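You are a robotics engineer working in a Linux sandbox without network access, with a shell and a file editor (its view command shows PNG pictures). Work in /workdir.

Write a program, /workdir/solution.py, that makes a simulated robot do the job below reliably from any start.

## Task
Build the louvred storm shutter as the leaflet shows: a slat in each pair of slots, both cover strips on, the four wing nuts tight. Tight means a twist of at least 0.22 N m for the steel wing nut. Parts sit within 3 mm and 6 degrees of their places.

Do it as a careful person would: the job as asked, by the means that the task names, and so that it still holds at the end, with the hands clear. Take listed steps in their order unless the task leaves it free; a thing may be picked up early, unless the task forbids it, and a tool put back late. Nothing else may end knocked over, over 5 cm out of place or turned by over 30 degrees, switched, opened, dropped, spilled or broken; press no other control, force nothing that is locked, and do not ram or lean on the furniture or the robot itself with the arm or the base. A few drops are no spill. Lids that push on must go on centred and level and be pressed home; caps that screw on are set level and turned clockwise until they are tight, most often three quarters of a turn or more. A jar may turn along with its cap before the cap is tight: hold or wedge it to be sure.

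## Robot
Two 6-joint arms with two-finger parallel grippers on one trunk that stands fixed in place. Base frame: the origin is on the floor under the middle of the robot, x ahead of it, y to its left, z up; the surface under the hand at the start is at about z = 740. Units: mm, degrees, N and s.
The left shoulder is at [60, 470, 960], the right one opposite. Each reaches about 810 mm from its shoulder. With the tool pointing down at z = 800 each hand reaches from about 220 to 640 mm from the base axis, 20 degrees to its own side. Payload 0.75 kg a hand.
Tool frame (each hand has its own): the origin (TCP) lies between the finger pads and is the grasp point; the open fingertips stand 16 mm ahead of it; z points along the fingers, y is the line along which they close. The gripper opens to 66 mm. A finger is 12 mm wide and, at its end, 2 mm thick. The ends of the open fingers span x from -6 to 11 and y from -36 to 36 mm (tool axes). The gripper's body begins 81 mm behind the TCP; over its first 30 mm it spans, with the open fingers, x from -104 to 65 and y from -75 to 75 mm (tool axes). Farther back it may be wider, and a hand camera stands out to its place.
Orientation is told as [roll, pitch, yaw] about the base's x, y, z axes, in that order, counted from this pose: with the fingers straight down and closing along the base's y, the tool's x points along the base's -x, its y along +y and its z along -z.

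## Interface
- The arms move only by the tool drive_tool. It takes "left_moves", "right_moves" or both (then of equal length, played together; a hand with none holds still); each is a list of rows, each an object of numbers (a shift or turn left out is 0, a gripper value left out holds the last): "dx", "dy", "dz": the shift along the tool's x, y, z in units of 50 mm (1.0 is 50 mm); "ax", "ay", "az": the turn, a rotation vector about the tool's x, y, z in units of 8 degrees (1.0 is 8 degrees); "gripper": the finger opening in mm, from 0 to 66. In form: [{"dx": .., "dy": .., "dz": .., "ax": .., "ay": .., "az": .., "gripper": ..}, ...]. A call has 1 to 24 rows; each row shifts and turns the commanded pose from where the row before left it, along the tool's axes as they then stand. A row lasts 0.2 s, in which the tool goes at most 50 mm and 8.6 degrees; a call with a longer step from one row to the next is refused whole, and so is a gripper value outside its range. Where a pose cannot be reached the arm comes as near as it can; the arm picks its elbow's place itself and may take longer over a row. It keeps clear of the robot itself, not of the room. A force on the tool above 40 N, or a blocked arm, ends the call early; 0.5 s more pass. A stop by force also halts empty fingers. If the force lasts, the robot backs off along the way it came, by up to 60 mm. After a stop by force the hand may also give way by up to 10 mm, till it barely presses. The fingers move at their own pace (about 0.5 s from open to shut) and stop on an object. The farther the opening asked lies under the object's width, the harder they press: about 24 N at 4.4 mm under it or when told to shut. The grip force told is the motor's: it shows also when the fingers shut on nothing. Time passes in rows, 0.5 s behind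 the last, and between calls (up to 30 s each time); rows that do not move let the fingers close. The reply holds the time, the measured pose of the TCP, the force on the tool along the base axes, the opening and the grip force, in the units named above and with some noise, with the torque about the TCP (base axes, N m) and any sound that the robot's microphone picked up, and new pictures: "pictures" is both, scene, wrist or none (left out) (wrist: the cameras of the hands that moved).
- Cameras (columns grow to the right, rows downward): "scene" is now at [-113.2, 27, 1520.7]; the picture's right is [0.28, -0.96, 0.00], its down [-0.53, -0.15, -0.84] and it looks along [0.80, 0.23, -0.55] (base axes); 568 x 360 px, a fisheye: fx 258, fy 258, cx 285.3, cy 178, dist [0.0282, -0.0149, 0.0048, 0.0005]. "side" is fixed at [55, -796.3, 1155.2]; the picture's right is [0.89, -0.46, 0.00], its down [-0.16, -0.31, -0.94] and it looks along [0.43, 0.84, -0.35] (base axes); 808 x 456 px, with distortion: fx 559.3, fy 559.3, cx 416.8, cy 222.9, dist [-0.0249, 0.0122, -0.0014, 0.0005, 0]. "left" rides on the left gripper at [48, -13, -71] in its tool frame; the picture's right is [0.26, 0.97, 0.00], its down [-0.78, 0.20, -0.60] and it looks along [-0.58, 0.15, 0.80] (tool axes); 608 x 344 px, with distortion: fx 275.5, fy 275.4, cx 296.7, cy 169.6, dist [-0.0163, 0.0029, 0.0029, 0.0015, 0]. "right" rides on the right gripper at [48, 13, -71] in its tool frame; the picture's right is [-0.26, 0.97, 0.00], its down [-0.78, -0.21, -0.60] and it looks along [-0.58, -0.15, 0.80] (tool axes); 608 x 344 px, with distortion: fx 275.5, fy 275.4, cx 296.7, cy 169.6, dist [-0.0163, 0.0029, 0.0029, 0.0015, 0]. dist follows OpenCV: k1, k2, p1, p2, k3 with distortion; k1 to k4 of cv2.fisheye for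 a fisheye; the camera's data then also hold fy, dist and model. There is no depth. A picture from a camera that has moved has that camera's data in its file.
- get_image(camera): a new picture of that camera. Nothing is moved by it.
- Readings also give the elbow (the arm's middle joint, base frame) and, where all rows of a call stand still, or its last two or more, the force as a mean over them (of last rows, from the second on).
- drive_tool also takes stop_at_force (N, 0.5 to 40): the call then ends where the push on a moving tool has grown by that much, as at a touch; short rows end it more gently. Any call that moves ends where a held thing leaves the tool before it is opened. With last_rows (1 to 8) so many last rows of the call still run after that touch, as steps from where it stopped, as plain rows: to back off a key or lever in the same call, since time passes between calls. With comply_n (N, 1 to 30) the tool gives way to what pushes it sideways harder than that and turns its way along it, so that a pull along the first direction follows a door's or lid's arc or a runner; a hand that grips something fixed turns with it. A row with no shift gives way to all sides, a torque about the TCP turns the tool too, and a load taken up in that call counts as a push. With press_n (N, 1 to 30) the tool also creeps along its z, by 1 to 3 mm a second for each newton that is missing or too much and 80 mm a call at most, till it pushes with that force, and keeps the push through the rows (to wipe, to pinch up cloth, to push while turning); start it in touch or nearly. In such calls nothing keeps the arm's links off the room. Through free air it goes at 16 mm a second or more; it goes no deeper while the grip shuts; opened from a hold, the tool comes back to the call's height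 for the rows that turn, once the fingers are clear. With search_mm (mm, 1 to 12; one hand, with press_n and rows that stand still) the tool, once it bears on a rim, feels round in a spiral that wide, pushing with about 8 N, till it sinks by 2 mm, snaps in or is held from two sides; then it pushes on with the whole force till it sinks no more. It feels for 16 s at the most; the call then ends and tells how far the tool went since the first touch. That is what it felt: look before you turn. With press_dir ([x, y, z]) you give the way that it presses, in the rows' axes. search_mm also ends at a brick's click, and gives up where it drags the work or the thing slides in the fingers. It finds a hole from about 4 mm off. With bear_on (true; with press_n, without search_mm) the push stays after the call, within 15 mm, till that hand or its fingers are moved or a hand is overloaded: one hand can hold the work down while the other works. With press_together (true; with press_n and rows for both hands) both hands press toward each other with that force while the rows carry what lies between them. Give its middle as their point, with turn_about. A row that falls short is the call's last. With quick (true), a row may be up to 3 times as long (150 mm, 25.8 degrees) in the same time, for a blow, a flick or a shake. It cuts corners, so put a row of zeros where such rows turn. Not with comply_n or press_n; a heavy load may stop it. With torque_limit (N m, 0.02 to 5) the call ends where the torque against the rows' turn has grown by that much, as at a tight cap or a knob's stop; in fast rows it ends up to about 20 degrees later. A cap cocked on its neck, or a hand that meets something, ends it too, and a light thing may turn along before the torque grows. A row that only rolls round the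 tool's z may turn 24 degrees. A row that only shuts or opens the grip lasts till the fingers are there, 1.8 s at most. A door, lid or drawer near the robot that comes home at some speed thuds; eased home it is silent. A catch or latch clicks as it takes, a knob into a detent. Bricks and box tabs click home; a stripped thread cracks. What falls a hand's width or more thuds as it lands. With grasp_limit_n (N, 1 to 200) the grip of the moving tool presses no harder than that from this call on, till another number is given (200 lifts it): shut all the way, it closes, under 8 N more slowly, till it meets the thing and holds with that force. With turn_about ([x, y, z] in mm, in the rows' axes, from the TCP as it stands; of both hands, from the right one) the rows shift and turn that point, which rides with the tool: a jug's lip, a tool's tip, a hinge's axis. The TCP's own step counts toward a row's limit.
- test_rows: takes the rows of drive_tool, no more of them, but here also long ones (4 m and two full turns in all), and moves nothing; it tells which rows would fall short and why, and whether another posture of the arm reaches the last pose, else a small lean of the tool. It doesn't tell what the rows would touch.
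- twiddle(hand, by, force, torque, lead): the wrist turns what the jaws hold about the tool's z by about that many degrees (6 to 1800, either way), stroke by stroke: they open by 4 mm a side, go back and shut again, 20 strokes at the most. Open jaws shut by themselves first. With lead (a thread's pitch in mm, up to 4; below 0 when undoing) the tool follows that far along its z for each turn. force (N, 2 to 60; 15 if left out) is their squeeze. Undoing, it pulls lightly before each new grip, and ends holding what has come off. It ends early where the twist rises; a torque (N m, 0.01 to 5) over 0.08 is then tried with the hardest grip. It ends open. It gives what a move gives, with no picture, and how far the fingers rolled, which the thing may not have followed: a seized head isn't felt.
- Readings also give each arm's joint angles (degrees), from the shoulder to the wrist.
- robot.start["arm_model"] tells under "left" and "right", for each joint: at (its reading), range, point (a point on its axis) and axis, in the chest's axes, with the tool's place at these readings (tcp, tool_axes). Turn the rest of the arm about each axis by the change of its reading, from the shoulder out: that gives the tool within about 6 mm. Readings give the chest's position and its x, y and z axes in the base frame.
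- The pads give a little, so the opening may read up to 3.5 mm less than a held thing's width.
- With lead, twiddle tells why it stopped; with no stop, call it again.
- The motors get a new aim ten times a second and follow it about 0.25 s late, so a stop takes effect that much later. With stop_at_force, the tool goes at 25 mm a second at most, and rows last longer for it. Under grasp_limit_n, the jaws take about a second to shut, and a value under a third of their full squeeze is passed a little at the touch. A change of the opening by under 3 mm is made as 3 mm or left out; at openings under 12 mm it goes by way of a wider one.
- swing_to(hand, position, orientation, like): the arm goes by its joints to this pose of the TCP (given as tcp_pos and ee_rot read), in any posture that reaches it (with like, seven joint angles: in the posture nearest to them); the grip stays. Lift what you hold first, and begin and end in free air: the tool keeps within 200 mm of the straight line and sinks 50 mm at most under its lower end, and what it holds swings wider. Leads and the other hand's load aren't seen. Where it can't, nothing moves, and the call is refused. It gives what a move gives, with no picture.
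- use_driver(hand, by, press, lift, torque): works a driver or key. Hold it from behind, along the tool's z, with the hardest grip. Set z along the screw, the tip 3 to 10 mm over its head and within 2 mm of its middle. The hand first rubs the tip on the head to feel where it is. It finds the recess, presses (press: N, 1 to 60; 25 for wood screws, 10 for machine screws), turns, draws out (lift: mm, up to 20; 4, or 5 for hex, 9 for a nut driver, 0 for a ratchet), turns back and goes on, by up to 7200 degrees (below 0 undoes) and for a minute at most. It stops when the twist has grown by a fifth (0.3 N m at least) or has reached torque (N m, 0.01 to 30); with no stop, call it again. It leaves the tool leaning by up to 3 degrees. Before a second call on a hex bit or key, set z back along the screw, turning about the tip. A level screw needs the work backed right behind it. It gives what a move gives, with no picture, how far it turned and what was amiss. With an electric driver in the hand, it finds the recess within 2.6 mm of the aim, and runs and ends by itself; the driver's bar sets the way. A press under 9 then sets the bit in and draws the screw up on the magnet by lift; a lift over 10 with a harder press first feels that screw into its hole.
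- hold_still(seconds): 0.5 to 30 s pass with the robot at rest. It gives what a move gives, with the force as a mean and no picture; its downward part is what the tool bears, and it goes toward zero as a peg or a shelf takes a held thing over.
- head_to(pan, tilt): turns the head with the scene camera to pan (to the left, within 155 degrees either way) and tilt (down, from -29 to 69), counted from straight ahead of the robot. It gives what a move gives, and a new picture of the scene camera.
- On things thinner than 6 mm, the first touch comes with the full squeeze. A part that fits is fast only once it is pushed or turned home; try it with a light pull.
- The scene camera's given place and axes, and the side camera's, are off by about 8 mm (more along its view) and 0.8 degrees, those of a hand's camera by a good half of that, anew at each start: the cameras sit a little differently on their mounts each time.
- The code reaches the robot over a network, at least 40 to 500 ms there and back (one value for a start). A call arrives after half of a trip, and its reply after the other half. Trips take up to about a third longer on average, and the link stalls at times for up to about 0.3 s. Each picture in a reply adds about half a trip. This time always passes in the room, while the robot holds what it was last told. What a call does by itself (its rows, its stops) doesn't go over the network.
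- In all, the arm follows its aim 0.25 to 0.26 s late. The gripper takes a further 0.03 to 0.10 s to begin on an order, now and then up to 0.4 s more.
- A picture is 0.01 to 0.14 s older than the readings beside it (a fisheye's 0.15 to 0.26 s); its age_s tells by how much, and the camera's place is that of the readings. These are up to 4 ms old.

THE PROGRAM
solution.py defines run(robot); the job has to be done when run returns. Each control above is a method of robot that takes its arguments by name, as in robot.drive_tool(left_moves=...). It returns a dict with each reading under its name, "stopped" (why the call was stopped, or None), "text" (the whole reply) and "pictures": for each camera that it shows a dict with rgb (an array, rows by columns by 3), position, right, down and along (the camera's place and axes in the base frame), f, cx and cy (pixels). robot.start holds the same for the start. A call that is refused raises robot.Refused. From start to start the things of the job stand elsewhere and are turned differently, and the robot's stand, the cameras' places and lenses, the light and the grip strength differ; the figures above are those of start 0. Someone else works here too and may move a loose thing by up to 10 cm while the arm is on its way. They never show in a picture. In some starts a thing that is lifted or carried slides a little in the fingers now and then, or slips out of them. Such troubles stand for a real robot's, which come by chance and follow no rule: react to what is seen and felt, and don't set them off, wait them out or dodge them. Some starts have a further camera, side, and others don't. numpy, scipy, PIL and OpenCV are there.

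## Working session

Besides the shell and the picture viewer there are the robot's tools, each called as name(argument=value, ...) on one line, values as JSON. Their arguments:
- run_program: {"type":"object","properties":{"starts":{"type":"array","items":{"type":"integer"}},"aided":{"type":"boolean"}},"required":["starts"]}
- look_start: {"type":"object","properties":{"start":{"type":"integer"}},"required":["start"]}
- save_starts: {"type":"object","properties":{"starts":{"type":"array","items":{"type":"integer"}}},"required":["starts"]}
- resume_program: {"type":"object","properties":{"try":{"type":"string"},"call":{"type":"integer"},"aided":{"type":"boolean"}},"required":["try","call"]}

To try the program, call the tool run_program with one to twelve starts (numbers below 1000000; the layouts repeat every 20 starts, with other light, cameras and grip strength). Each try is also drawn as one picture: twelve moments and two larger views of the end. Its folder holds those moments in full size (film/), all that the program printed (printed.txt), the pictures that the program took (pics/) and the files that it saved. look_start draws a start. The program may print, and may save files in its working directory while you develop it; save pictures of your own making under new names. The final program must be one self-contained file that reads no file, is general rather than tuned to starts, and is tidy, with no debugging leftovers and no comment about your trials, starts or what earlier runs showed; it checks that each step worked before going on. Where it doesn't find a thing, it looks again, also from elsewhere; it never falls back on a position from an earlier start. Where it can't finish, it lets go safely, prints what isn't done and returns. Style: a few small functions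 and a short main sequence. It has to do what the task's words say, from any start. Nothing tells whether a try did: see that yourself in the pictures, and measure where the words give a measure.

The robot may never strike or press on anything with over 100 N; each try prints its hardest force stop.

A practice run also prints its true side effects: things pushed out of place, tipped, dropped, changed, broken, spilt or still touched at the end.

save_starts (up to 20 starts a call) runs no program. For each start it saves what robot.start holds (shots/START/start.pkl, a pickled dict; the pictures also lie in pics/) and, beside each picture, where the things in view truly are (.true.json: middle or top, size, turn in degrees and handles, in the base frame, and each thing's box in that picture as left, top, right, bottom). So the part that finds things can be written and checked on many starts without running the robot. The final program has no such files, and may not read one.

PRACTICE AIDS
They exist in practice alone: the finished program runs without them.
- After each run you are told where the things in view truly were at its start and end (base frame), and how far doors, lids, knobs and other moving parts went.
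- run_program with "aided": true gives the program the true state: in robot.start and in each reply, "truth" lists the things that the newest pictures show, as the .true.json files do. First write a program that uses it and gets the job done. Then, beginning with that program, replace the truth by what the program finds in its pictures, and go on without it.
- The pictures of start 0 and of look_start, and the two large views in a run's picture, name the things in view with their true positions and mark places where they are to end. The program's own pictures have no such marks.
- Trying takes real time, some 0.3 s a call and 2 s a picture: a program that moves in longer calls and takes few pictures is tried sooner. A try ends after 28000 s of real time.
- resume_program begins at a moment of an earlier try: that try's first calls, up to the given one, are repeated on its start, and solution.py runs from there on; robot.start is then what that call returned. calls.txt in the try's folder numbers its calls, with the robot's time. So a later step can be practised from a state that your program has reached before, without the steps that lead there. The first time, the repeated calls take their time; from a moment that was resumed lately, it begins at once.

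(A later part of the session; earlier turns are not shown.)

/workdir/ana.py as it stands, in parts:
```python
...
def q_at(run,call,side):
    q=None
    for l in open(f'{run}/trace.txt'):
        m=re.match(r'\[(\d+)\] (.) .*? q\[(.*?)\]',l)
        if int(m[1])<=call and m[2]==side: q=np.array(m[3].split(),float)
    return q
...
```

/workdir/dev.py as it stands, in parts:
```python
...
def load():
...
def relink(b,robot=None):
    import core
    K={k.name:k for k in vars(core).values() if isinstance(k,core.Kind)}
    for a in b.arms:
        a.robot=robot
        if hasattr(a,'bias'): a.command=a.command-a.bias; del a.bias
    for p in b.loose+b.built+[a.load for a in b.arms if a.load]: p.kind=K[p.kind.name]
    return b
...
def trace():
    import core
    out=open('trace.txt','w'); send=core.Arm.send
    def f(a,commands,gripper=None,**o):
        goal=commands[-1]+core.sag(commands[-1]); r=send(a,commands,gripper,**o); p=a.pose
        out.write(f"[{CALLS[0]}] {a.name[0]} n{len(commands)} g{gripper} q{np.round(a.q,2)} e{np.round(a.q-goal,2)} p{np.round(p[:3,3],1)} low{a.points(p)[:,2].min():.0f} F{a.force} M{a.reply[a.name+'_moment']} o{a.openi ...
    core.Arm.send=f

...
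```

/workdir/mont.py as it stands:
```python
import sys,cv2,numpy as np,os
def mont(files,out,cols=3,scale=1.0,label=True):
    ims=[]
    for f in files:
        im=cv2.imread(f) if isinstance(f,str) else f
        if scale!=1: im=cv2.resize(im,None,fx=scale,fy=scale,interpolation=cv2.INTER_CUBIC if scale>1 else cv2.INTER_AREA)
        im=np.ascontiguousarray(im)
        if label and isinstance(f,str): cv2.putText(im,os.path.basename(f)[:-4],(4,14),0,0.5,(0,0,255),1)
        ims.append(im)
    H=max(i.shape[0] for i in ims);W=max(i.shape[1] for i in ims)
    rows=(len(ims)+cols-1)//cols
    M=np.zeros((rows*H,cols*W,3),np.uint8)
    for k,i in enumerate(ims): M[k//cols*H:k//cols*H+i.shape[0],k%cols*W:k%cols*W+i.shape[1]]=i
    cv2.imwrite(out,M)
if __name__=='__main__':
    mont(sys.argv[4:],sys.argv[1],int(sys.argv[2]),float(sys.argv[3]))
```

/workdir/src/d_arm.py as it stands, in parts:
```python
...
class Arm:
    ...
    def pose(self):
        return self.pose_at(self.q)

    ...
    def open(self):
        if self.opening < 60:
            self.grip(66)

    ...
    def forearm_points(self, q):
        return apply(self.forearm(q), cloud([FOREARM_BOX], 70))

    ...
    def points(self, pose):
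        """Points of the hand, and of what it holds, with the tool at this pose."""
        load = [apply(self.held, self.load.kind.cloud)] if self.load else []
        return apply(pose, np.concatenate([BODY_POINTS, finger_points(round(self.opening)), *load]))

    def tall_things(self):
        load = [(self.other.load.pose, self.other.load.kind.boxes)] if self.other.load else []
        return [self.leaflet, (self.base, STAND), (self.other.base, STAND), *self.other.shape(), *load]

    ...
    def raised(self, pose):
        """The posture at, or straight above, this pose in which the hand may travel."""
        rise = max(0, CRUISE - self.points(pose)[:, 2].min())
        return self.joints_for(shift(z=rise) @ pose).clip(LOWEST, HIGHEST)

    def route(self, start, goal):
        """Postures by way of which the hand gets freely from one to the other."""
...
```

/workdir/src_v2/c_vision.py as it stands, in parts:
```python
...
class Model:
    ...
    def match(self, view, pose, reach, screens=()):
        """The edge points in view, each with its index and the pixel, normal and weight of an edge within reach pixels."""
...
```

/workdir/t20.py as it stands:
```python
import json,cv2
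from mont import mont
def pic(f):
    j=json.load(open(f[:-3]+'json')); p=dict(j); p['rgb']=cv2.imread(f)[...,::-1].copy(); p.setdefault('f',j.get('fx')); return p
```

run_program(starts=[0,1,2,3,4,5,6,7,8,9,10,11])

```text
start 0: the program ran to its end; ended at 717 s after 413 calls; force stops 0; side effects: none; picture: runs/024_start0/film.png
truly, at the start (base frame, mm): white louvre slat middle [446.0, 522.0, 772.0], turned -60.0 degrees; white louvre slat middle [460.0, 499.0, 772.0], turned -60.0 degrees; white louvre slat middle [473.0, 475.0, 772.0], turned -60.0 degrees; white louvre slat middle [487.0, 452.0, 772.0], turned -60.0 degrees; white louvre slat middle [500.0, 428.0, 772.0], turned -60.0 degrees; white louvre slat middle [513.0, 405.0, 772.0], turned -60.0 degrees; white louvre slat middle [527.0, 381.0, 772.0], turned -60.0 degrees; white louvre slat middle [540.0, 358.0, 772.0], turned -60.0 degrees; yellow cover strip middle [480.0, -153.0, 746.0], turned -4.0 degrees; yellow cover strip middle [485.0, -220.0, 746.0], turned 0.0 degrees; steel wing nut middle [555.0, -291.0, 750.0], turned -10.0 degrees; steel wing nut middle [505.0, -411.0, 750.0], turned 129.0 degrees; steel wing nut middle [320.0, -339.0, 750.0], turned 15.0 degrees; steel wing nut middle [314.0, -274.0, 750.0], turned 142.0 degrees; teal shutter frame middle [490.0, 100.0, 772.0], turned -90.0 degrees; wooden slat holder middle [493.0, 440.0, 751.0], turned -60.0 degrees
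truly, at the end (base frame, mm): white louvre slat middle [490.0, 226.0, 763.0], turned 90.0 degrees; white louvre slat middle [490.0, 190.0, 763.0], turned 90.0 degrees; white louvre slat middle [473.0, 475.0, 772.0], turned -60.0 degrees; white louvre slat middle [489.0, 154.0, 763.0], turned -90.0 degrees; white louvre slat middle [506.0, 418.0, 778.0], turned -60.0 degrees; white louvre slat middle [514.0, 403.0, 772.0], turned -60.0 degrees; white louvre slat middle [527.0, 381.0, 772.0], turned -60.0 degrees; white louvre slat middle [540.0, 358.0, 772.0], turned -60.0 degrees; yellow cover strip middle [480.0, -153.0, 746.0], turned -4.0 degrees; yellow cover strip middle [485.0, -220.0, 746.0], turned 0.0 degrees; steel wing nut middle [555.0, -291.0, 750.0], turned -10.0 degrees; steel wing nut middle [505.0, -411.0, 750.0], turned 129.0 degrees; steel wing nut middle [320.0, -339.0, 750.0], turned 15.0 degrees; steel wing nut middle [314.0, -274.0, 750.0], turned 142.0 degrees; teal shutter frame middle [490.0, 100.0, 772.0], turned -90.0 degrees; leaflet middle [784.0, 18.0, 873.0], turned -91.0 degrees
EXCEPTION slat2

start 1: the program ran to its end; ended at 3097 s after 1599 calls; force stops 0; side effects: none; picture: runs/024_start1/film.png
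truly, at the start (base frame, mm): white louvre slat middle [443.0, 564.0, 772.0], turned -58.0 degrees; white louvre slat middle [458.0, 541.0, 772.0], turned -58.0 degrees; white louvre slat middle [472.0, 518.0, 772.0], turned -58.0 degrees; white louvre slat middle [486.0, 495.0, 772.0], turned -58.0 degrees; white louvre slat middle [501.0, 472.0, 772.0], turned -58.0 degrees; white louvre slat middle [515.0, 449.0, 772.0], turned -58.0 degrees; white louvre slat middle [529.0, 426.0, 772.0], turned -58.0 degrees; white louvre slat middle [543.0, 403.0, 772.0], turned -58.0 degrees; yellow cover strip middle [447.0, -149.0, 746.0], turned 1.0 degrees; yellow cover strip middle [502.0, -238.0, 746.0], turned 0.0 degrees; steel wing nut middle [452.0, -303.0, 750.0], turned -101.0 degrees; steel wing nut middle [283.0, -219.0, 750.0], turned 73.0 degrees; steel wing nut middle [592.0, -311.0, 750.0], turned -173.0 degrees; steel wing nut middle [239.0, -243.0, 750.0], turned 99.0 degrees; teal shutter frame middle [440.0, 100.0, 772.0], turned -90.0 degrees; wooden slat holder middle [493.0, 483.0, 751.0], turned -58.0 degrees
truly, at the end (base frame, mm): white louvre slat middle [439.0, 190.0, 763.0], turned 90.0 degrees; white louvre slat middle [439.0, 154.0, 763.0], turned 90.0 degrees; white louvre slat middle [441.0, -26.0, 763.0], turned -90.0 degrees; white louvre slat middle [441.0, 46.0, 763.0], turned -90.0 degrees; white louvre slat middle [439.0, 82.0, 763.0], turned -90.0 degrees; white louvre slat middle [440.0, 226.0, 763.0], turned 90.0 degrees; white louvre slat middle [439.0, 118.0, 763.0], turned -90.0 degrees; white louvre slat middle [441.0, 10.0, 763.0], turned -90.0 degrees; yellow cover strip middle [548.0, 100.0, 790.0], turned 90.0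 degrees; yellow cover strip middle [331.0, 101.0, 790.0], turned 90.0 degrees; steel wing nut middle [548.0, 220.0, 806.0], turned 139.0 degrees; steel wing nut middle [548.0, -20.0, 806.0], turned -122.0 degrees; steel wing nut middle [332.0, 221.0, 806.0], turned 147.0 degrees; steel wing nut middle [332.0, -19.0, 806.0], turned -179.0 degrees; wooden slat holder middle [493.0, 483.0, 751.0], turned -58.0 degrees
done

start 2: the program ran to its end; ended at 3131 s after 2337 calls; force stops 2, the hardest at 42 N; side effects: sh strip0 is still touched; sh nut2 is still touched; picture: runs/024_start2/film.png
truly, at the start (base frame, mm): white louvre slat middle [509.0, 407.0, 772.0], turned -101.0 degrees; white louvre slat middle [504.0, 380.0, 772.0], turned -101.0 degrees; white louvre slat middle [498.0, 354.0, 772.0], turned -101.0 degrees; white louvre slat middle [493.0, 327.0, 772.0], turned -101.0 degrees; white louvre slat middle [488.0, 301.0, 772.0], turned -101.0 degrees; white louvre slat middle [482.0, 274.0, 772.0], turned -101.0 degrees; white louvre slat middle [477.0, 248.0, 772.0], turned -101.0 degrees; white louvre slat middle [471.0, 222.0, 772.0], turned -101.0 degrees; yellow cover strip middle [535.0, -300.0, 746.0], turned 0.0 degrees; yellow cover strip middle [514.0, -362.0, 746.0], turned 2.0 degrees; steel wing nut middle [621.0, -447.0, 750.0], turned 29.0 degrees; steel wing nut middle [483.0, -260.0, 750.0], turned -178.0 degrees; steel wing nut middle [508.0, -580.0, 750.0], turned 113.0 degrees; steel wing nut middle [553.0, -462.0, 750.0], turned -67.0 degrees; wooden slat holder middle [490.0, 314.0, 751.0], turned -101.0 degrees; teal shutter frame middle [540.0, -50.0, 772.0], turned -90.0 degrees
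truly, at the end (base frame, mm): white louvre slat middle [540.0, 39.0, 763.0], turned 90.0 degrees; white louvre slat middle [540.0, 75.0, 763.0], turned 90.0 degrees; white louvre slat middle [539.0, 3.0, 763.0], turned 90.0 degrees; white louvre slat middle [539.0, -33.0, 763.0], turned -90.0 degrees; white louvre slat middle [541.0, -69.0, 763.0], turned -90.0 degrees; white louvre slat middle [541.0, -105.0, 763.0], turned -90.0 degrees; white louvre slat middle [540.0, -141.0, 763.0], turned -90.0 degrees; white louvre slat middle [541.0, -177.0, 763.0], turned -90.0 degrees; yellow cover strip middle [648.0, -50.0, 790.0], turned 90.0 degrees; yellow cover strip middle [432.0, -50.0, 790.0], turned -90.0 degrees; steel wing nut middle [621.0, -447.0, 750.0], turned 29.0 degrees; steel wing nut middle [483.0, -260.0, 750.0], turned -178.0 degrees; steel wing nut middle [649.0, 69.0, 806.0], turned 102.0 degrees; steel wing nut middle [553.0, -462.0, 750.0], turned -67.0 degrees; teal shutter frame middle [540.0, -50.0, 772.0], turned -90.0 degrees; leaflet middle [872.0, 4.0, 873.0], turned -95.0 degrees
EXCEPTION nut0

start 3: the program ran to its end; ended at 3468 s after 1476 calls; force stops 0; side effects: none; picture: runs/024_start3/film.png
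truly, at the start (base frame, mm): white louvre slat middle [399.0, 505.0, 772.0], turned -98.0 degrees; white louvre slat middle [395.0, 478.0, 772.0], turned -98.0 degrees; white louvre slat middle [391.0, 451.0, 772.0], turned -98.0 degrees; white louvre slat middle [387.0, 425.0, 772.0], turned -98.0 degrees; white louvre slat middle [383.0, 398.0, 772.0], turned -98.0 degrees; white louvre slat middle [379.0, 371.0, 772.0], turned -98.0 degrees; white louvre slat middle [375.0, 344.0, 772.0], turned -98.0 degrees; white louvre slat middle [371.0, 318.0, 772.0], turned -98.0 degrees; yellow cover strip middle [419.0, -199.0, 746.0], turned 4.0 degrees; yellow cover strip middle [433.0, -278.0, 746.0], turned 2.0 degrees; steel wing nut middle [309.0, -433.0, 750.0], turned 30.0 degrees; steel wing nut middle [425.0, -369.0, 750.0], turned 56.0 degrees; steel wing nut middle [560.0, -363.0, 750.0], turned -101.0 degrees; steel wing nut middle [333.0, -371.0, 750.0], turned 129.0 degrees; teal shutter frame middle [440.0, 50.0, 772.0], turned -90.0 degrees; wooden slat holder middle [385.0, 411.0, 751.0], turned -98.0 degrees
truly, at the end (base frame, mm): white louvre slat middle [438.0, 103.0, 763.0], turned 90.0 degrees; white louvre slat middle [440.0, 31.0, 763.0], turned 90.0 degrees; white louvre slat middle [439.0, -41.0, 763.0], turned 90.0 degrees; white louvre slat middle [440.0, -77.0, 763.0], turned 90.0 degrees; white louvre slat middle [438.0, 175.0, 763.0], turned 90.0 degrees; white louvre slat middle [440.0, -5.0, 763.0], turned -90.0 degrees; white louvre slat middle [439.0, 67.0, 763.0], turned -90.0 degrees; white louvre slat middle [438.0, 139.0, 763.0], turned -90.0 degrees; yellow cover strip middle [331.0, 49.0, 790.0], turned -90.0 degrees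; yellow cover strip middle [548.0, 49.0, 790.0], turned -90.0 degrees; steel wing nut middle [547.0, -71.0, 806.0], turned -125.0 degrees; steel wing nut middle [547.0, 169.0, 806.0], turned -32.0 degrees; steel wing nut middle [331.0, 169.0, 806.0], turned -122.0 degrees; steel wing nut middle [331.0, -71.0, 806.0], turned 108.0 degrees; wooden slat holder middle [385.0, 411.0, 751.0], turned -98.0 degrees
done

start 4: the program ran to its end; ended at 503 s after 322 calls; force stops 0; side effects: none; picture: runs/024_start4/film.png
truly, at the start (base frame, mm): white louvre slat middle [364.0, 506.0, 772.0], turned -80.0 degrees; white louvre slat middle [368.0, 479.0, 772.0], turned -80.0 degrees; white louvre slat middle [373.0, 452.0, 772.0], turned -80.0 degrees; white louvre slat middle [378.0, 426.0, 772.0], turned -80.0 degrees; white louvre slat middle [383.0, 399.0, 772.0], turned -80.0 degrees; white louvre slat middle [388.0, 373.0, 772.0], turned -80.0 degrees; white louvre slat middle [393.0, 346.0, 772.0], turned -80.0 degrees; white louvre slat middle [397.0, 320.0, 772.0], turned -80.0 degrees; yellow cover strip middle [393.0, -199.0, 746.0], turned -5.0 degrees; yellow cover strip middle [474.0, -282.0, 746.0], turned 3.0 degrees; steel wing nut middle [509.0, -443.0, 750.0], turned -49.0 degrees; steel wing nut middle [475.0, -368.0, 750.0], turned 113.0 degrees; steel wing nut middle [227.0, -375.0, 750.0], turned -100.0 degrees; steel wing nut middle [223.0, -282.0, 750.0], turned -170.0 degrees; teal shutter frame middle [390.0, 50.0, 772.0], turned -90.0 degrees; wooden slat holder middle [381.0, 413.0, 751.0], turned -80.0 degrees
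truly, at the end (base frame, mm): white louvre slat middle [390.0, 140.0, 763.0], turned 90.0 degrees; white louvre slat middle [368.0, 479.0, 772.0], turned -80.0 degrees; white louvre slat middle [373.0, 452.0, 772.0], turned -80.0 degrees; white louvre slat middle [378.0, 426.0, 772.0], turned -80.0 degrees; white louvre slat middle [383.0, 399.0, 772.0], turned -80.0 degrees; white louvre slat middle [388.0, 373.0, 772.0], turned -80.0 degrees; white louvre slat middle [390.0, 104.0, 763.0], turned -90.0 degrees; white louvre slat middle [389.0, 176.0, 763.0], turned 90.0 degrees; yellow cover strip middle [393.0, -199.0, 746.0], turned -5.0 degrees; yellow cover strip middle [474.0, -282.0, 746.0], turned 3.0 degrees; steel wing nut middle [509.0, -443.0, 750.0], turned -49.0 degrees; steel wing nut middle [475.0, -368.0, 750.0], turned 113.0 degrees; steel wing nut middle [227.0, -375.0, 750.0], turned -100.0 degrees; steel wing nut middle [223.0, -282.0, 750.0], turned -170.0 degrees; teal shutter frame middle [390.0, 50.0, 772.0], turned -90.0 degrees; leaflet middle [694.0, 100.0, 873.0], turned -84.0 degrees
EXCEPTION slat2

start 5: the program ran to its end; ended at 3147 s after 1642 calls; force stops 0; side effects: none; picture: runs/024_start5/film.png
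truly, at the start (base frame, mm): white louvre slat middle [439.0, 369.0, 772.0], turned -57.0 degrees; white louvre slat middle [454.0, 346.0, 772.0], turned -57.0 degrees; white louvre slat middle [469.0, 324.0, 772.0], turned -57.0 degrees; white louvre slat middle [484.0, 301.0, 772.0], turned -57.0 degrees; white louvre slat middle [498.0, 279.0, 772.0], turned -57.0 degrees; white louvre slat middle [513.0, 256.0, 772.0], turned -57.0 degrees; white louvre slat middle [528.0, 234.0, 772.0], turned -57.0 degrees; white louvre slat middle [543.0, 211.0, 772.0], turned -57.0 degrees; yellow cover strip middle [432.0, -304.0, 746.0], turned -2.0 degrees; yellow cover strip middle [430.0, -364.0, 746.0], turned 1.0 degrees; steel wing nut middle [471.0, -546.0, 750.0], turned -161.0 degrees; steel wing nut middle [643.0, -537.0, 750.0], turned 0.0 degrees; steel wing nut middle [384.0, -468.0, 750.0], turned 32.0 degrees; steel wing nut middle [297.0, -440.0, 750.0], turned -106.0 degrees; teal shutter frame middle [440.0, -50.0, 772.0], turned -90.0 degrees; wooden slat holder middle [491.0, 290.0, 751.0], turned -57.0 degrees
truly, at the end (base frame, mm): white louvre slat middle [439.0, -69.0, 763.0], turned -90.0 degrees; white louvre slat middle [440.0, -33.0, 763.0], turned -90.0 degrees; white louvre slat middle [440.0, 39.0, 763.0], turned -90.0 degrees; white louvre slat middle [438.0, 75.0, 763.0], turned -90.0 degrees; white louvre slat middle [439.0, 3.0, 763.0], turned -90.0 degrees; white louvre slat middle [440.0, -105.0, 763.0], turned -90.0 degrees; white louvre slat middle [440.0, -141.0, 763.0], turned -90.0 degrees; white louvre slat middle [439.0, -177.0, 763.0], turned -90.0 degrees; yellow cover strip middle [332.0, -50.0, 790.0], turned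 90.0 degrees; yellow cover strip middle [547.0, -51.0, 790.0], turned -90.0 degrees; steel wing nut middle [547.0, 69.0, 806.0], turned -171.0 degrees; steel wing nut middle [331.0, -171.0, 806.0], turned 146.0 degrees; steel wing nut middle [547.0, -171.0, 806.0], turned -113.0 degrees; steel wing nut middle [331.0, 69.0, 806.0], turned 27.0 degrees
done

start 6: the program ran to its end; ended at 4787 s after 2872 calls; force stops 3, the hardest at 40 N; side effects: none; picture: runs/024_start6/film.png
truly, at the start (base frame, mm): white louvre slat middle [578.0, 367.0, 772.0], turned -105.0 degrees; white louvre slat middle [571.0, 341.0, 772.0], turned -105.0 degrees; white louvre slat middle [564.0, 315.0, 772.0], turned -105.0 degrees; white louvre slat middle [556.0, 289.0, 772.0], turned -105.0 degrees; white louvre slat middle [549.0, 263.0, 772.0], turned -105.0 degrees; white louvre slat middle [542.0, 237.0, 772.0], turned -105.0 degrees; white louvre slat middle [535.0, 211.0, 772.0], turned -105.0 degrees; white louvre slat middle [528.0, 185.0, 772.0], turned -105.0 degrees; yellow cover strip middle [611.0, -352.0, 746.0], turned -2.0 degrees; yellow cover strip middle [496.0, -417.0, 746.0], turned -2.0 degrees; steel wing nut middle [505.0, -615.0, 750.0], turned -119.0 degrees; steel wing nut middle [596.0, -594.0, 750.0], turned -130.0 degrees; steel wing nut middle [314.0, -195.0, 750.0], turned -140.0 degrees; steel wing nut middle [750.0, -461.0, 750.0], turned -81.0 degrees; wooden slat holder middle [553.0, 276.0, 751.0], turned -105.0 degrees; teal shutter frame middle [490.0, -100.0, 772.0], turned -90.0 degrees
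truly, at the end (base frame, mm): white louvre slat middle [489.0, -47.0, 763.0], turned 90.0 degrees; white louvre slat middle [490.0, -11.0, 763.0], turned 90.0 degrees; white louvre slat middle [489.0, 25.0, 763.0], turned 90.0 degrees; white louvre slat middle [489.0, -83.0, 763.0], turned 90.0 degrees; white louvre slat middle [490.0, -119.0, 763.0], turned -90.0 degrees; white louvre slat middle [489.0, -155.0, 763.0], turned -90.0 degrees; white louvre slat middle [490.0, -191.0, 763.0], turned -90.0 degrees; white louvre slat middle [489.0, -227.0, 763.0], turned -90.0 degrees; yellow cover strip middle [382.0, -102.0, 790.0], turned 90.0 degrees; yellow cover strip middle [598.0, -100.0, 790.0], turned -90.0 degrees; steel wing nut middle [597.0, 20.0, 806.0], turned 179.0 degrees; steel wing nut middle [381.0, 19.0, 806.0], turned -171.0 degrees; steel wing nut middle [598.0, -220.0, 806.0], turned 56.0 degrees; steel wing nut middle [382.0, -221.0, 806.0], turned 15.0 degrees
done

start 7: the program ran to its end; ended at 4344 s after 2547 calls; force stops 0; side effects: none; picture: runs/024_start7/film.png
truly, at the start (base frame, mm): white louvre slat middle [495.0, 331.0, 772.0], turned -87.0 degrees; white louvre slat middle [496.0, 304.0, 772.0], turned -87.0 degrees; white louvre slat middle [498.0, 277.0, 772.0], turned -87.0 degrees; white louvre slat middle [499.0, 250.0, 772.0], turned -87.0 degrees; white louvre slat middle [501.0, 223.0, 772.0], turned -87.0 degrees; white louvre slat middle [502.0, 196.0, 772.0], turned -87.0 degrees; white louvre slat middle [504.0, 169.0, 772.0], turned -87.0 degrees; white louvre slat middle [505.0, 142.0, 772.0], turned -87.0 degrees; yellow cover strip middle [440.0, -364.0, 746.0], turned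 0.0 degrees; yellow cover strip middle [515.0, -461.0, 746.0], turned 3.0 degrees; steel wing nut middle [330.0, -555.0, 750.0], turned -17.0 degrees; steel wing nut middle [397.0, -574.0, 750.0], turned 180.0 degrees; steel wing nut middle [502.0, -557.0, 750.0], turned 144.0 degrees; steel wing nut middle [615.0, -552.0, 750.0], turned -14.0 degrees; teal shutter frame middle [440.0, -100.0, 772.0], turned -90.0 degrees; wooden slat holder middle [500.0, 236.0, 751.0], turned -87.0 degrees
truly, at the end (base frame, mm): white louvre slat middle [441.0, 26.0, 763.0], turned -90.0 degrees; white louvre slat middle [441.0, -10.0, 763.0], turned -90.0 degrees; white louvre slat middle [441.0, -46.0, 763.0], turned -90.0 degrees; white louvre slat middle [441.0, -82.0, 763.0], turned -90.0 degrees; white louvre slat middle [440.0, -118.0, 763.0], turned -90.0 degrees; white louvre slat middle [439.0, -154.0, 763.0], turned -90.0 degrees; white louvre slat middle [440.0, -190.0, 763.0], turned -90.0 degrees; white louvre slat middle [440.0, -226.0, 763.0], turned -90.0 degrees; yellow cover strip middle [548.0, -100.0, 790.0], turned -91.0 degrees; yellow cover strip middle [331.0, -100.0, 790.0], turned 90.0 degrees; steel wing nut middle [333.0, 21.0, 806.0], turned -84.0 degrees; steel wing nut middle [547.0, -220.0, 806.0], turned 65.0 degrees; steel wing nut middle [549.0, 20.0, 806.0], turned 120.0 degrees; steel wing nut middle [331.0, -219.0, 806.0], turned -112.0 degrees; teal shutter frame middle [440.0, -100.0, 772.0], turned -90.0 degrees; leaflet middle [747.0, -163.0, 873.0], turned -91.0 degrees
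EXCEPTION nut3

start 8: the program ran to its end; ended at 3307 s after 1576 calls; force stops 0; side effects: none; picture: runs/024_start8/film.png
truly, at the start (base frame, mm): white louvre slat middle [365.0, 400.0, 772.0], turned -64.0 degrees; white louvre slat middle [377.0, 376.0, 772.0], turned -64.0 degrees; white louvre slat middle [389.0, 352.0, 772.0], turned -64.0 degrees; white louvre slat middle [400.0, 327.0, 772.0], turned -64.0 degrees; white louvre slat middle [412.0, 303.0, 772.0], turned -64.0 degrees; white louvre slat middle [424.0, 278.0, 772.0], turned -64.0 degrees; white louvre slat middle [435.0, 254.0, 772.0], turned -64.0 degrees; white louvre slat middle [447.0, 230.0, 772.0], turned -64.0 degrees; yellow cover strip middle [559.0, -438.0, 746.0], turned 4.0 degrees; yellow cover strip middle [450.0, -371.0, 746.0], turned 1.0 degrees; steel wing nut middle [415.0, -293.0, 750.0], turned -159.0 degrees; steel wing nut middle [298.0, -540.0, 750.0], turned 62.0 degrees; steel wing nut middle [288.0, -463.0, 750.0], turned 111.0 degrees; steel wing nut middle [410.0, -544.0, 750.0], turned 46.0 degrees; wooden slat holder middle [406.0, 315.0, 751.0], turned -64.0 degrees; teal shutter frame middle [440.0, -50.0, 772.0], turned -90.0 degrees
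truly, at the end (base frame, mm): white louvre slat middle [439.0, -177.0, 763.0], turned -90.0 degrees; white louvre slat middle [441.0, -141.0, 763.0], turned -90.0 degrees; white louvre slat middle [440.0, -105.0, 763.0], turned -90.0 degrees; white louvre slat middle [441.0, -69.0, 763.0], turned -90.0 degrees; white louvre slat middle [440.0, -33.0, 763.0], turned -90.0 degrees; white louvre slat middle [440.0, 3.0, 763.0], turned -90.0 degrees; white louvre slat middle [439.0, 39.0, 763.0], turned -90.0 degrees; white louvre slat middle [440.0, 75.0, 763.0], turned -90.0 degrees; yellow cover strip middle [332.0, -51.0, 790.0], turned 90.0 degrees; yellow cover strip middle [547.0, -51.0, 790.0], turned -90.0 degrees; steel wing nut middle [548.0, -170.0, 806.0], turned 69.0 degrees; steel wing nut middle [331.0, 69.0, 806.0], turned -152.0 degrees; steel wing nut middle [332.0, -171.0, 806.0], turned 167.0 degrees; steel wing nut middle [547.0, 70.0, 806.0], turned 38.0 degrees; wooden slat holder middle [406.0, 315.0, 751.0], turned -65.0 degrees
done

start 9: the program ran to its end; ended at 1677 s after 1098 calls; force stops 0; side effects: none; picture: runs/024_start9/film.png
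truly, at the start (base frame, mm): white louvre slat middle [414.0, 559.0, 772.0], turned -90.0 degrees; white louvre slat middle [414.0, 532.0, 772.0], turned -90.0 degrees; white louvre slat middle [415.0, 505.0, 772.0], turned -90.0 degrees; white louvre slat middle [415.0, 478.0, 772.0], turned -90.0 degrees; white louvre slat middle [415.0, 451.0, 772.0], turned -90.0 degrees; white louvre slat middle [415.0, 424.0, 772.0], turned -90.0 degrees; white louvre slat middle [415.0, 397.0, 772.0], turned -90.0 degrees; white louvre slat middle [415.0, 370.0, 772.0], turned -90.0 degrees; yellow cover strip middle [504.0, -155.0, 746.0], turned -3.0 degrees; yellow cover strip middle [501.0, -221.0, 746.0], turned 0.0 degrees; steel wing nut middle [592.0, -378.0, 750.0], turned 121.0 degrees; steel wing nut middle [432.0, -272.0, 750.0], turned 7.0 degrees; steel wing nut middle [508.0, -280.0, 750.0], turned -124.0 degrees; steel wing nut middle [397.0, -322.0, 750.0], turned 39.0 degrees; wooden slat holder middle [415.0, 464.0, 751.0], turned -90.0 degrees; teal shutter frame middle [490.0, 100.0, 772.0], turned -90.0 degrees
truly, at the end (base frame, mm): white louvre slat middle [491.0, 154.0, 763.0], turned -90.0 degrees; white louvre slat middle [490.0, 82.0, 763.0], turned 90.0 degrees; white louvre slat middle [491.0, 10.0, 763.0], turned 90.0 degrees; white louvre slat middle [492.0, 190.0, 763.0], turned 90.0 degrees; white louvre slat middle [491.0, -26.0, 763.0], turned 90.0 degrees; white louvre slat middle [490.0, 46.0, 763.0], turned -90.0 degrees; white louvre slat middle [490.0, 118.0, 763.0], turned 90.0 degrees; white louvre slat middle [490.0, 226.0, 763.0], turned 90.0 degrees; yellow cover strip middle [504.0, -155.0, 746.0], turned -3.0 degrees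; yellow cover strip middle [501.0, -221.0, 746.0], turned 0.0 degrees; steel wing nut middle [592.0, -378.0, 750.0], turned 121.0 degrees; steel wing nut middle [432.0, -272.0, 750.0], turned 7.0 degrees; steel wing nut middle [508.0, -280.0, 750.0], turned -124.0 degrees; steel wing nut middle [397.0, -322.0, 750.0], turned 39.0 degrees; teal shutter frame middle [491.0, 101.0, 772.0], turned -90.0 degrees; wooden slat holder middle [415.0, 464.0, 751.0], turned -90.0 degrees
EXCEPTION slat7

start 10: the program ran to its end; ended at 1506 s after 878 calls; force stops 0; side effects: sh slat1 is still touched; picture: runs/024_start10/film.png
truly, at the start (base frame, mm): white louvre slat middle [419.0, 472.0, 772.0], turned -53.0 degrees; white louvre slat middle [435.0, 450.0, 772.0], turned -53.0 degrees; white louvre slat middle [451.0, 428.0, 772.0], turned -53.0 degrees; white louvre slat middle [467.0, 407.0, 772.0], turned -53.0 degrees; white louvre slat middle [483.0, 385.0, 772.0], turned -53.0 degrees; white louvre slat middle [499.0, 363.0, 772.0], turned -53.0 degrees; white louvre slat middle [516.0, 341.0, 772.0], turned -53.0 degrees; white louvre slat middle [532.0, 320.0, 772.0], turned -53.0 degrees; yellow cover strip middle [485.0, -199.0, 746.0], turned -2.0 degrees; yellow cover strip middle [524.0, -264.0, 746.0], turned -1.0 degrees; steel wing nut middle [658.0, -382.0, 750.0], turned -87.0 degrees; steel wing nut middle [476.0, -382.0, 750.0], turned 65.0 degrees; steel wing nut middle [356.0, -448.0, 750.0], turned -49.0 degrees; steel wing nut middle [433.0, -456.0, 750.0], turned -126.0 degrees; wooden slat holder middle [475.0, 396.0, 751.0], turned -53.0 degrees; teal shutter frame middle [490.0, 50.0, 772.0], turned -90.0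 degrees
truly, at the end (base frame, mm): white louvre slat middle [490.0, 176.0, 763.0], turned 90.0 degrees; white louvre slat middle [365.0, -75.0, 967.0], turned 15.0 degrees; white louvre slat middle [490.0, -4.0, 763.0], turned -90.0 degrees; white louvre slat middle [491.0, 32.0, 763.0], turned -90.0 degrees; white louvre slat middle [491.0, 104.0, 763.0], turned -90.0 degrees; white louvre slat middle [489.0, 140.0, 763.0], turned 90.0 degrees; white louvre slat middle [489.0, 68.0, 763.0], turned -90.0 degrees; white louvre slat middle [490.0, -40.0, 763.0], turned -90.0 degrees; yellow cover strip middle [485.0, -199.0, 746.0], turned -2.0 degrees; yellow cover strip middle [524.0, -264.0, 746.0], turned -1.0 degrees; steel wing nut middle [658.0, -382.0, 750.0], turned -87.0 degrees; steel wing nut middle [476.0, -382.0, 750.0], turned 65.0 degrees; steel wing nut middle [356.0, -448.0, 750.0], turned -49.0 degrees; steel wing nut middle [433.0, -456.0, 750.0], turned -126.0 degrees; teal shutter frame middle [490.0, 50.0, 772.0], turned -90.0 degrees
EXCEPTION slat6

start 11: the program ran to its end; ended at 2482 s after 1327 calls; force stops 0; side effects: sh nut3 is still touched; picture: runs/024_start11/film.png
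truly, at the start (base frame, mm): white louvre slat middle [379.0, 405.0, 772.0], turned -80.0 degrees; white louvre slat middle [383.0, 378.0, 772.0], turned -80.0 degrees; white louvre slat middle [388.0, 352.0, 772.0], turned -80.0 degrees; white louvre slat middle [392.0, 325.0, 772.0], turned -80.0 degrees; white louvre slat middle [397.0, 299.0, 772.0], turned -80.0 degrees; white louvre slat middle [401.0, 272.0, 772.0], turned -80.0 degrees; white louvre slat middle [405.0, 245.0, 772.0], turned -80.0 degrees; white louvre slat middle [410.0, 219.0, 772.0], turned -80.0 degrees; yellow cover strip middle [485.0, -300.0, 746.0], turned 0.0 degrees; yellow cover strip middle [614.0, -363.0, 746.0], turned 3.0 degrees; steel wing nut middle [468.0, -578.0, 750.0], turned -152.0 degrees; steel wing nut middle [523.0, -504.0, 750.0], turned 73.0 degrees; steel wing nut middle [389.0, -436.0, 750.0], turned 31.0 degrees; teal shutter frame middle [490.0, -50.0, 772.0], turned -90.0 degrees; wooden slat holder middle [394.0, 312.0, 751.0], turned -80.0 degrees
truly, at the end (base frame, mm): white louvre slat middle [491.0, -176.0, 763.0], turned -90.0 degrees; white louvre slat middle [490.0, -140.0, 763.0], turned -90.0 degrees; white louvre slat middle [490.0, -104.0, 763.0], turned -90.0 degrees; white louvre slat middle [490.0, -68.0, 763.0], turned -90.0 degrees; white louvre slat middle [489.0, -32.0, 763.0], turned -90.0 degrees; white louvre slat middle [489.0, 4.0, 763.0], turned -90.0 degrees; white louvre slat middle [489.0, 40.0, 763.0], turned -90.0 degrees; white louvre slat middle [488.0, 76.0, 763.0], turned -90.0 degrees; yellow cover strip middle [598.0, -49.0, 790.0], turned 90.0 degrees; yellow cover strip middle [381.0, -50.0, 790.0], turned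 -90.0 degrees; steel wing nut middle [611.0, 70.0, 809.0], turned 150.0 degrees; steel wing nut middle [556.0, 101.0, 752.0], turned -177.0 degrees; steel wing nut middle [383.0, -51.0, 835.0], turned -60.0 degrees; teal shutter frame middle [490.0, -50.0, 772.0], turned -90.0 degrees; leaflet middle [775.0, -43.0, 873.0], turned -88.0 degrees; wooden slat holder middle [394.0, 313.0, 751.0], turned -81.0 degrees
EXCEPTION nut0
```

```bash
cd /workdir; for s in 0 1 2 3 4 5 6 7 8 9 10 11; do echo "== $s"; grep "FAILED\|STOP\|DROP\|NOT SEATED\|SOUND\|Error\|found" runs/024_start$s/log.txt | grep -v "torque grew" | cut -c1-150 | awk '{k=$0; sub(/^\[[0-9]*\] /,"",k); if(k==p){n++}else{if(n)print "   x"n; n=0; print}; p=k} END{if(n)print "   x"n}'; done
```

```text
== 0
[164] found [8, 2, 4]
[280] STOP drive_tool stopped in row 5 (left hand): the held thing left the tool; the commanded pose is now the measured one
[280] DROP slat left [ 12.77 330.93 144.14]
[280] FAILED fit_slat 54 the slat has slipped out of the fingers
[413] FAILED fit_slat 54 the right arm finds no free way
   x4
== 1
[162] found [8, 2, 4]
== 2
[164] found [8, 2, 4]
[1156] STOP drive_tool stopped in row 2 (left hand): the force on the tool passed its limit at 41 N (the readings are from after the stop); the comman
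[1156] FAILED fit_nut (108, 120) the left arm is stopped: stopped in row 2 (left hand): the force on the tool passed its limit at 41 N (the readings a
[1571] FAILED fit_nut (108, 120) the wing nut does not get tight
[1798] FAILED fit_nut (108, 120) the left arm is stopped: it cannot go on
[2117] STOP drive_tool stopped in row 1 (left hand): the held thing left the tool; the commanded pose is now the measured one
[2117] FAILED fit_nut (108, 120) the left arm is stopped: stopped in row 1 (left hand): the held thing left the tool; the commanded pose is now the me
[2233] FAILED fit_nut (108, 120) the wing nut is not down on the strip
[2337] STOP drive_tool stopped in row 1 (left hand): the force on the tool passed its limit at 42 N (the readings are from after the stop); the comman
[2337] FAILED fit_nut (108, 120) the left arm is stopped: stopped in row 1 (left hand): the force on the tool passed its limit at 42 N (the readings a
== 3
[164] found [8, 2, 4]
== 4
[166] found [8, 2, 4]
[322] FAILED fit_slat 54 the right arm finds no free way
   x5
== 5
[162] found [8, 2, 4]
[1034] STOP drive_tool stopped in row 5 (right hand): the held thing left the tool; the commanded pose is now the measured one
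[1034] DROP wing nut right [ -37.57 -409.47  117.54]
[1034] FAILED fit_nut (108, -120) the wing nut has slipped out of the fingers
== 6
[168] found [8, 2, 4]
[1013] STOP drive_tool stopped in row 1 (left hand): the force on the tool passed its limit at 40 N (the readings are from after the stop); the comman
[1013] FAILED fit_nut (108, 120) the left arm is stopped: stopped in row 1 (left hand): the force on the tool passed its limit at 40 N (the readings a
[1554] FAILED fit_nut (108, 120) the wing nut is not down on the strip
[1692] STOP drive_tool stopped in row 1 (left hand): the force on the tool passed its limit at 40 N (the readings are from after the stop); the comman
[1692] FAILED fit_nut (108, 120) the left arm is stopped: stopped in row 1 (left hand): the force on the tool passed its limit at 40 N (the readings a
[1897] STOP drive_tool stopped in row 6 (left hand): the force on the tool passed its limit at 40 N (the readings are from after the stop); the comman
[1897] FAILED fit_nut (108, 120) the left arm is stopped: stopped in row 6 (left hand): the force on the tool passed its limit at 40 N (the readings a
[2492] FAILED fit_nut (-108, -120) the fingers miss the wing nut
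   x2
== 7
[165] found [8, 2, 4]
[744] NOT SEATED
[1592] FAILED fit_nut (108, -120) the wing nut does not catch its thread
[2101] FAILED fit_nut (-108, -120) the wing nut is not down on the strip
   x5
== 8
[163] found [8, 2, 4]
== 9
[162] found [8, 2, 4]
[206] FAILED fit_slat 126 the slat does not enter its slots
[344] FAILED fit_slat 54 the slat does not enter its slots
[745] NOT SEATED
   x2
[786] FAILED fit_slat -126 the slat does not sit in its place
[850] FAILED fit_slat -126 no slat is within reach
   x4
== 10
[166] found [8, 2, 4]
[644] NOT SEATED
   x2
[684] FAILED fit_slat -90 the slat does not sit in its place
[808] FAILED fit_slat -90 the slat does not enter its slots
   x2
[878] FAILED fit_slat -90 the right arm finds no free way
   x1
== 11
[166] found [8, 2, 4]
[720] NOT SEATED
[967] FAILED fit_nut (108, 120) the wing nut is not to be seen in the hand
[1021] FAILED fit_nut (108, 120) the wing nut is not on its stud
   x1
[1281] FAILED fit_nut (108, 120) the wing nut is not to be seen in the hand
   x2
```

```bash
cd /workdir && tail -32 runs/024_start4/log.txt | cut -c1-170 | grep -v "^    \|~~~"; tail -3 runs/024_start4/trace.txt;  echo; grep -B12 -m1 "no free way" runs/024_start0/log.txt | cut -c1-170; grep -B8 -m1 "no free way" runs/024_start10/log.txt | cut -c1-170
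```

```text
[322] FAILED fit_slat 54 the right arm finds no free way
[322] FAILED fit_slat 54 the right arm finds no free way
[322] FAILED fit_slat 54 the right arm finds no free way
[322] FAILED fit_slat 54 the right arm finds no free way
[322] FAILED fit_slat 54 the right arm finds no free way
[322] FAILED fit_slat 54 the right arm finds no free way
[322] Traceback (most recent call last):
  File "solution.py", line 13, in run
  File "/workdir/src/z_main.py", line 20, in persist
  File "/workdir/src/f_bench.py", line 193, in survey
  File "/workdir/src/f_bench.py", line 169, in sweep
  File "/workdir/src/d_arm.py", line 233, in travel
  File "/workdir/src/d_arm.py", line 244, in park
  File "/workdir/src/d_arm.py", line 237, in travel
  File "/workdir/src/d_arm.py", line 228, in route
core.Failed: the right arm finds no free way

[320] r n2 g16.0 q[51.23 51.66 71.41 51.97 32.4 7.66] e[-0.2 -0.45 -0.07 -0.18 0.26 0.1 ] p[ 4.2 21.5 55.1] low37 F[-0.8 -2. 0.2] M[0.0, 0.02, 0.03] o16.0
[321] r n5 gNone q[48.78 44.07 80.11 54.24 33.36 3.61] e[ 0.16 1.03 -0.53 0.14 -0.08 0.03] p[ 5.6 -10.5 85.6] low67 F[ 2.3 3.1 -1.1] M[-0.03, -0.02, -0.01] o16.0
[322] r n3 gNone q[48.79 40.71 80.07 50.58 35.2 8.1 ] e[-0.03 0.87 0.88 1.29 -0.64 -1.55] p[ 5. -10.8 115.8] low97 F[ 0.1 0. -1.6] M[0.01, -0.03, -0.02] o16.0

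[354] meet [-44.  16. 100. -73.  36.  34.] [ 34.  46.  91. 120.  96. -92.] [40.  0.  8.  0. 10.  0.]
[363] hold slat left [ 0.53  0.04  1.29 -1.27  0.29  0.17] 210 0.85 0.87
[372] down [ 0.01 -3.35 -3.12  0.21 -0.2   0.49] [-0.1 -1.2 -2. ]
[379] grip slat right [-1.38 -0.23 -0.25  0.13 -0.06 -0.  ] 6.0 24.0 [ 0.  -1.2 -0.1]
[395] hold slat right [-1.23 -0.62  0.49 -0.37  0.34 -0.3 ] 311 0.99 1.0
[395] frame [-0.2   0.04  0.09 -0.02 -0.01  0.09] 581 0.94
[399] mouth True [-0.53 -0.13  0.09  0.04  0.13  0.23]
[400] carry [ 0.9   0.38 -0.52  0.06  0.04  0.3 ] [-2.  -3.   1.2]
[401] carry [ 2.33 -1.82 -0.92  0.   -0.23  0.28] [-0.5 -0.7  0.9]
[402] carry [ 1.18  0.46 -0.58  0.31 -0.19  0.03] [-1.9 -2.6  1.2]
[410] hold slat right [ 0.37 -0.11  0.27 -0.17  0.08  0.11] 205 1.0 1.0
[410] in [ 1.56  0.45 -2.77  0.45 -0.19 -0.04]
[413] FAILED fit_slat 54 the right arm finds no free way
[845] FAILED fit_slat -90 the slat does not enter its slots
[857] hold slat right [ 4.49  0.27 -8.11  0.77  0.42  0.26] 270 0.99 0.99
[857] frame [-0.44  0.78  0.11  0.01  0.03  0.31] 259 0.77
[857] meet [ 32.  29. 114. 119.  73. -71.] [ -46.   35.   96. -121.   55.   60.] [0. 0. 7. 0. 0. 0.]
[869] hold slat right [ 0.43 -0.76 -0.69 -0.07  0.25 -0.16] 275 0.7 0.85
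[873] down [-0.14  1.93 -1.84 -0.19  0.25 -0.24] [-1.8  2.2  1.4]
[876] grip slat left [-0.42  0.14 -0.14  0.07  0.03  0.04] 5.9 33.3 [0.8 0.5 0.9]
[878] meet [ -39.   21.  108. -125.   48.   58.] [ 32.  39.  85. 104.  77. -48.] [0. 0. 7. 0. 0. 0.]
[878] FAILED fit_slat -90 the right arm finds no free way
```

```bash
cd /workdir && export OMP_NUM_THREADS=1 OPENBLAS_NUM_THREADS=1 && cat > t31.py <<'EOF'
from ana import *
def state(run,call):
    f=[f for f in sorted(glob.glob(f'{run}/sk*.pkl')) if int(f.split('/')[-1][2:6])<=call][-1]
    b=dev.relink(pickle.load(open(f,'rb'))[3])
    for a in b.arms:
        a.q=q_at(run,call,a.name[0])
        for l in open(f'{run}/trace.txt'):
            m=re.match(r'\[(\d+)\] (.) .* o([\d.]+)',l)
            if int(m[1])<=call and m[2]==a.name[0]: a.opening=float(m[3])
    return b
if __name__=='__main__':
  for run,call in (('runs/024_start4',322),('runs/024_start0',413),('runs/024_start10',878)):
    b=state(run,call); part=b.right.load; b.right.load=None
    if '10' in run: b.left.load=part; b.left.held=inv(b.left.pose)@part.pose
    for a in b.arms:
        pts=np.r_[a.points(a.pose),a.forearm_points(a.q)]
        print(run,a.name,a.q,a.pose[:3,3],a.opening,[round(gap(pts,[t])) for t in a.tall_things()])
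        try: print('  route',len(a.route(a.raised(a.pose),a.rest_posture)))
        except Failed as e: print('  ',e)
EOF
python t31.py
```

```text
runs/024_start4 left [ -51.99   42.44   34.25   -1.1    97.01 -100.5 ] [ 13.75 -17.92 272.99] 65.6 [225, 123, 138, 25, 58]
  route 1
runs/024_start4 right [48.79 40.71 80.07 50.58 35.2   8.1 ] [  4.94 -10.83 115.7 ] 16.0 [147, 143, 134, 25, 172]
   the right arm finds no free way
runs/024_start0 left [-48.49  36.71  61.01  28.1   77.84 110.57] [  0.01  19.99 212.17] 65.9 [240, 144, 142, 8, 40]
  route 1
runs/024_start0 right [  50.75   50.76   60.58   35.68   31.97 -153.24] [-45.65 -11.5  114.52] 16.0 [226, 128, 128, 0, 78]
   the right arm finds no free way
runs/024_start10 left [ -45.81   34.6    95.71 -121.09   54.91   59.78] [-121.21 -101.7   228.57] 5.9 [303, 141, 130, 2, 166]
  route 3
runs/024_start10 right [ 26.51  26.25 119.41 115.3   77.8  -72.2 ] [-103.68 -163.66  230.29] 16.0 [299, 140, 226, 30, 195, 2]
  route 2
```

```bash
cd /workdir && export OMP_NUM_THREADS=1 OPENBLAS_NUM_THREADS=1 && grep -h "seated slat" runs/024_start*/log.txt | awk '{print $NF}' | sort -n | tr '\n' ' '; echo; grep -B3 -A0 "NOT SEATED" runs/024_start{7,9,10,11}/log.txt | grep seated | cut -c6-150; python mont.py v/a.png 3 0.45 runs/024_start9/sk07{4,6,8}*.jpg runs/024_start10/sk06[4-8]*.jpg
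```

```text
0.15 0.2 0.2 0.25 0.25 0.3 0.3 0.3 0.3 0.35 0.35 0.35 0.4 0.4 0.4 0.4 0.45 0.45 0.5 0.5 0.55 0.58 0.6 0.6 0.7 0.7 0.85 0.85 0.9 0.9 0.91 0.95 0.96 0.98 0.98 1.0 1.0 1.0 1.0 1.0 1.0 1.0 1.0 1.0 1.0 1.0 1.0 1.0 1.0 1.0 1.0 1.0 1.0 1.0 1.0 1.0 1.0 1.0 1.0 1.0 1.0 1.0 1.0 1.0 1.0 1.0 1.0 1.0 1.0 1.0 1.0 1.0 1.0 1.0 1.0 1.0 1.0 1.0 1.0 1.0 1.0 1.0 1.0 1.0 1.0 1.0 1.0 1.0 1.0 1.0 1.0 1.0 1.0 1.0 1.0 1.0 1.0 1.0 1.0 1.0 1.0 1.0 1.0 1.0 1.0 
024_start7/log.txt-[741] seated slat [ 0.   -0.01  0.8   0.   -0.08 -0.  ] 10 0.5
024_start7/log.txt-[744] seated slat [ 0.   -0.    0.38  0.    0.01  0.  ] 6 0.3
024_start9/log.txt-[742] seated slat [ 0.   -0.01  0.42  0.   -0.07 -0.  ] 3 0.15
024_start9/log.txt-[745] seated slat [-0.   -0.    0.29  0.   -0.   -0.  ] 5 0.25
024_start9/log.txt-[759] seated slat [ 0.   -0.01  0.68  0.   -0.06 -0.  ] 10 0.5
024_start9/log.txt-[763] seated slat [ 0.   -0.02  0.97  0.01 -0.07 -0.  ] 6 0.3
024_start9/log.txt-[777] seated slat [-0.   -0.01  0.69  0.   -0.1  -0.  ] 4 0.2
024_start9/log.txt-[780] seated slat [ 0.   -0.    0.54  0.   -0.09 -0.  ] 4 0.2
024_start10/log.txt-[640] seated slat [-0.   -0.01  0.59  0.   -0.08 -0.  ] 8 0.4
024_start10/log.txt-[644] seated slat [ 0.   -0.    0.45  0.   -0.11 -0.  ] 7 0.35
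024_start10/log.txt-[659] seated slat [-0.   -0.    0.27  0.   -0.11 -0.  ] 12 0.6
024_start10/log.txt-[662] seated slat [-0.   -0.02  1.14  0.01 -0.11 -0.  ] 11 0.55
024_start10/log.txt-[675] seated slat [ 0.   -0.    0.24  0.   -0.09 -0.  ] 8 0.4
024_start10/log.txt-[679] seated slat [-0.   -0.    0.33  0.    0.    0.  ] 9 0.45
024_start11/log.txt-[717] seated slat [ 0.   -0.    0.23  0.    0.02  0.  ] 5 0.25
024_start11/log.txt-[720] seated slat [-0.   -0.01  0.85  0.01  0.03  0.  ] 7 0.35
```

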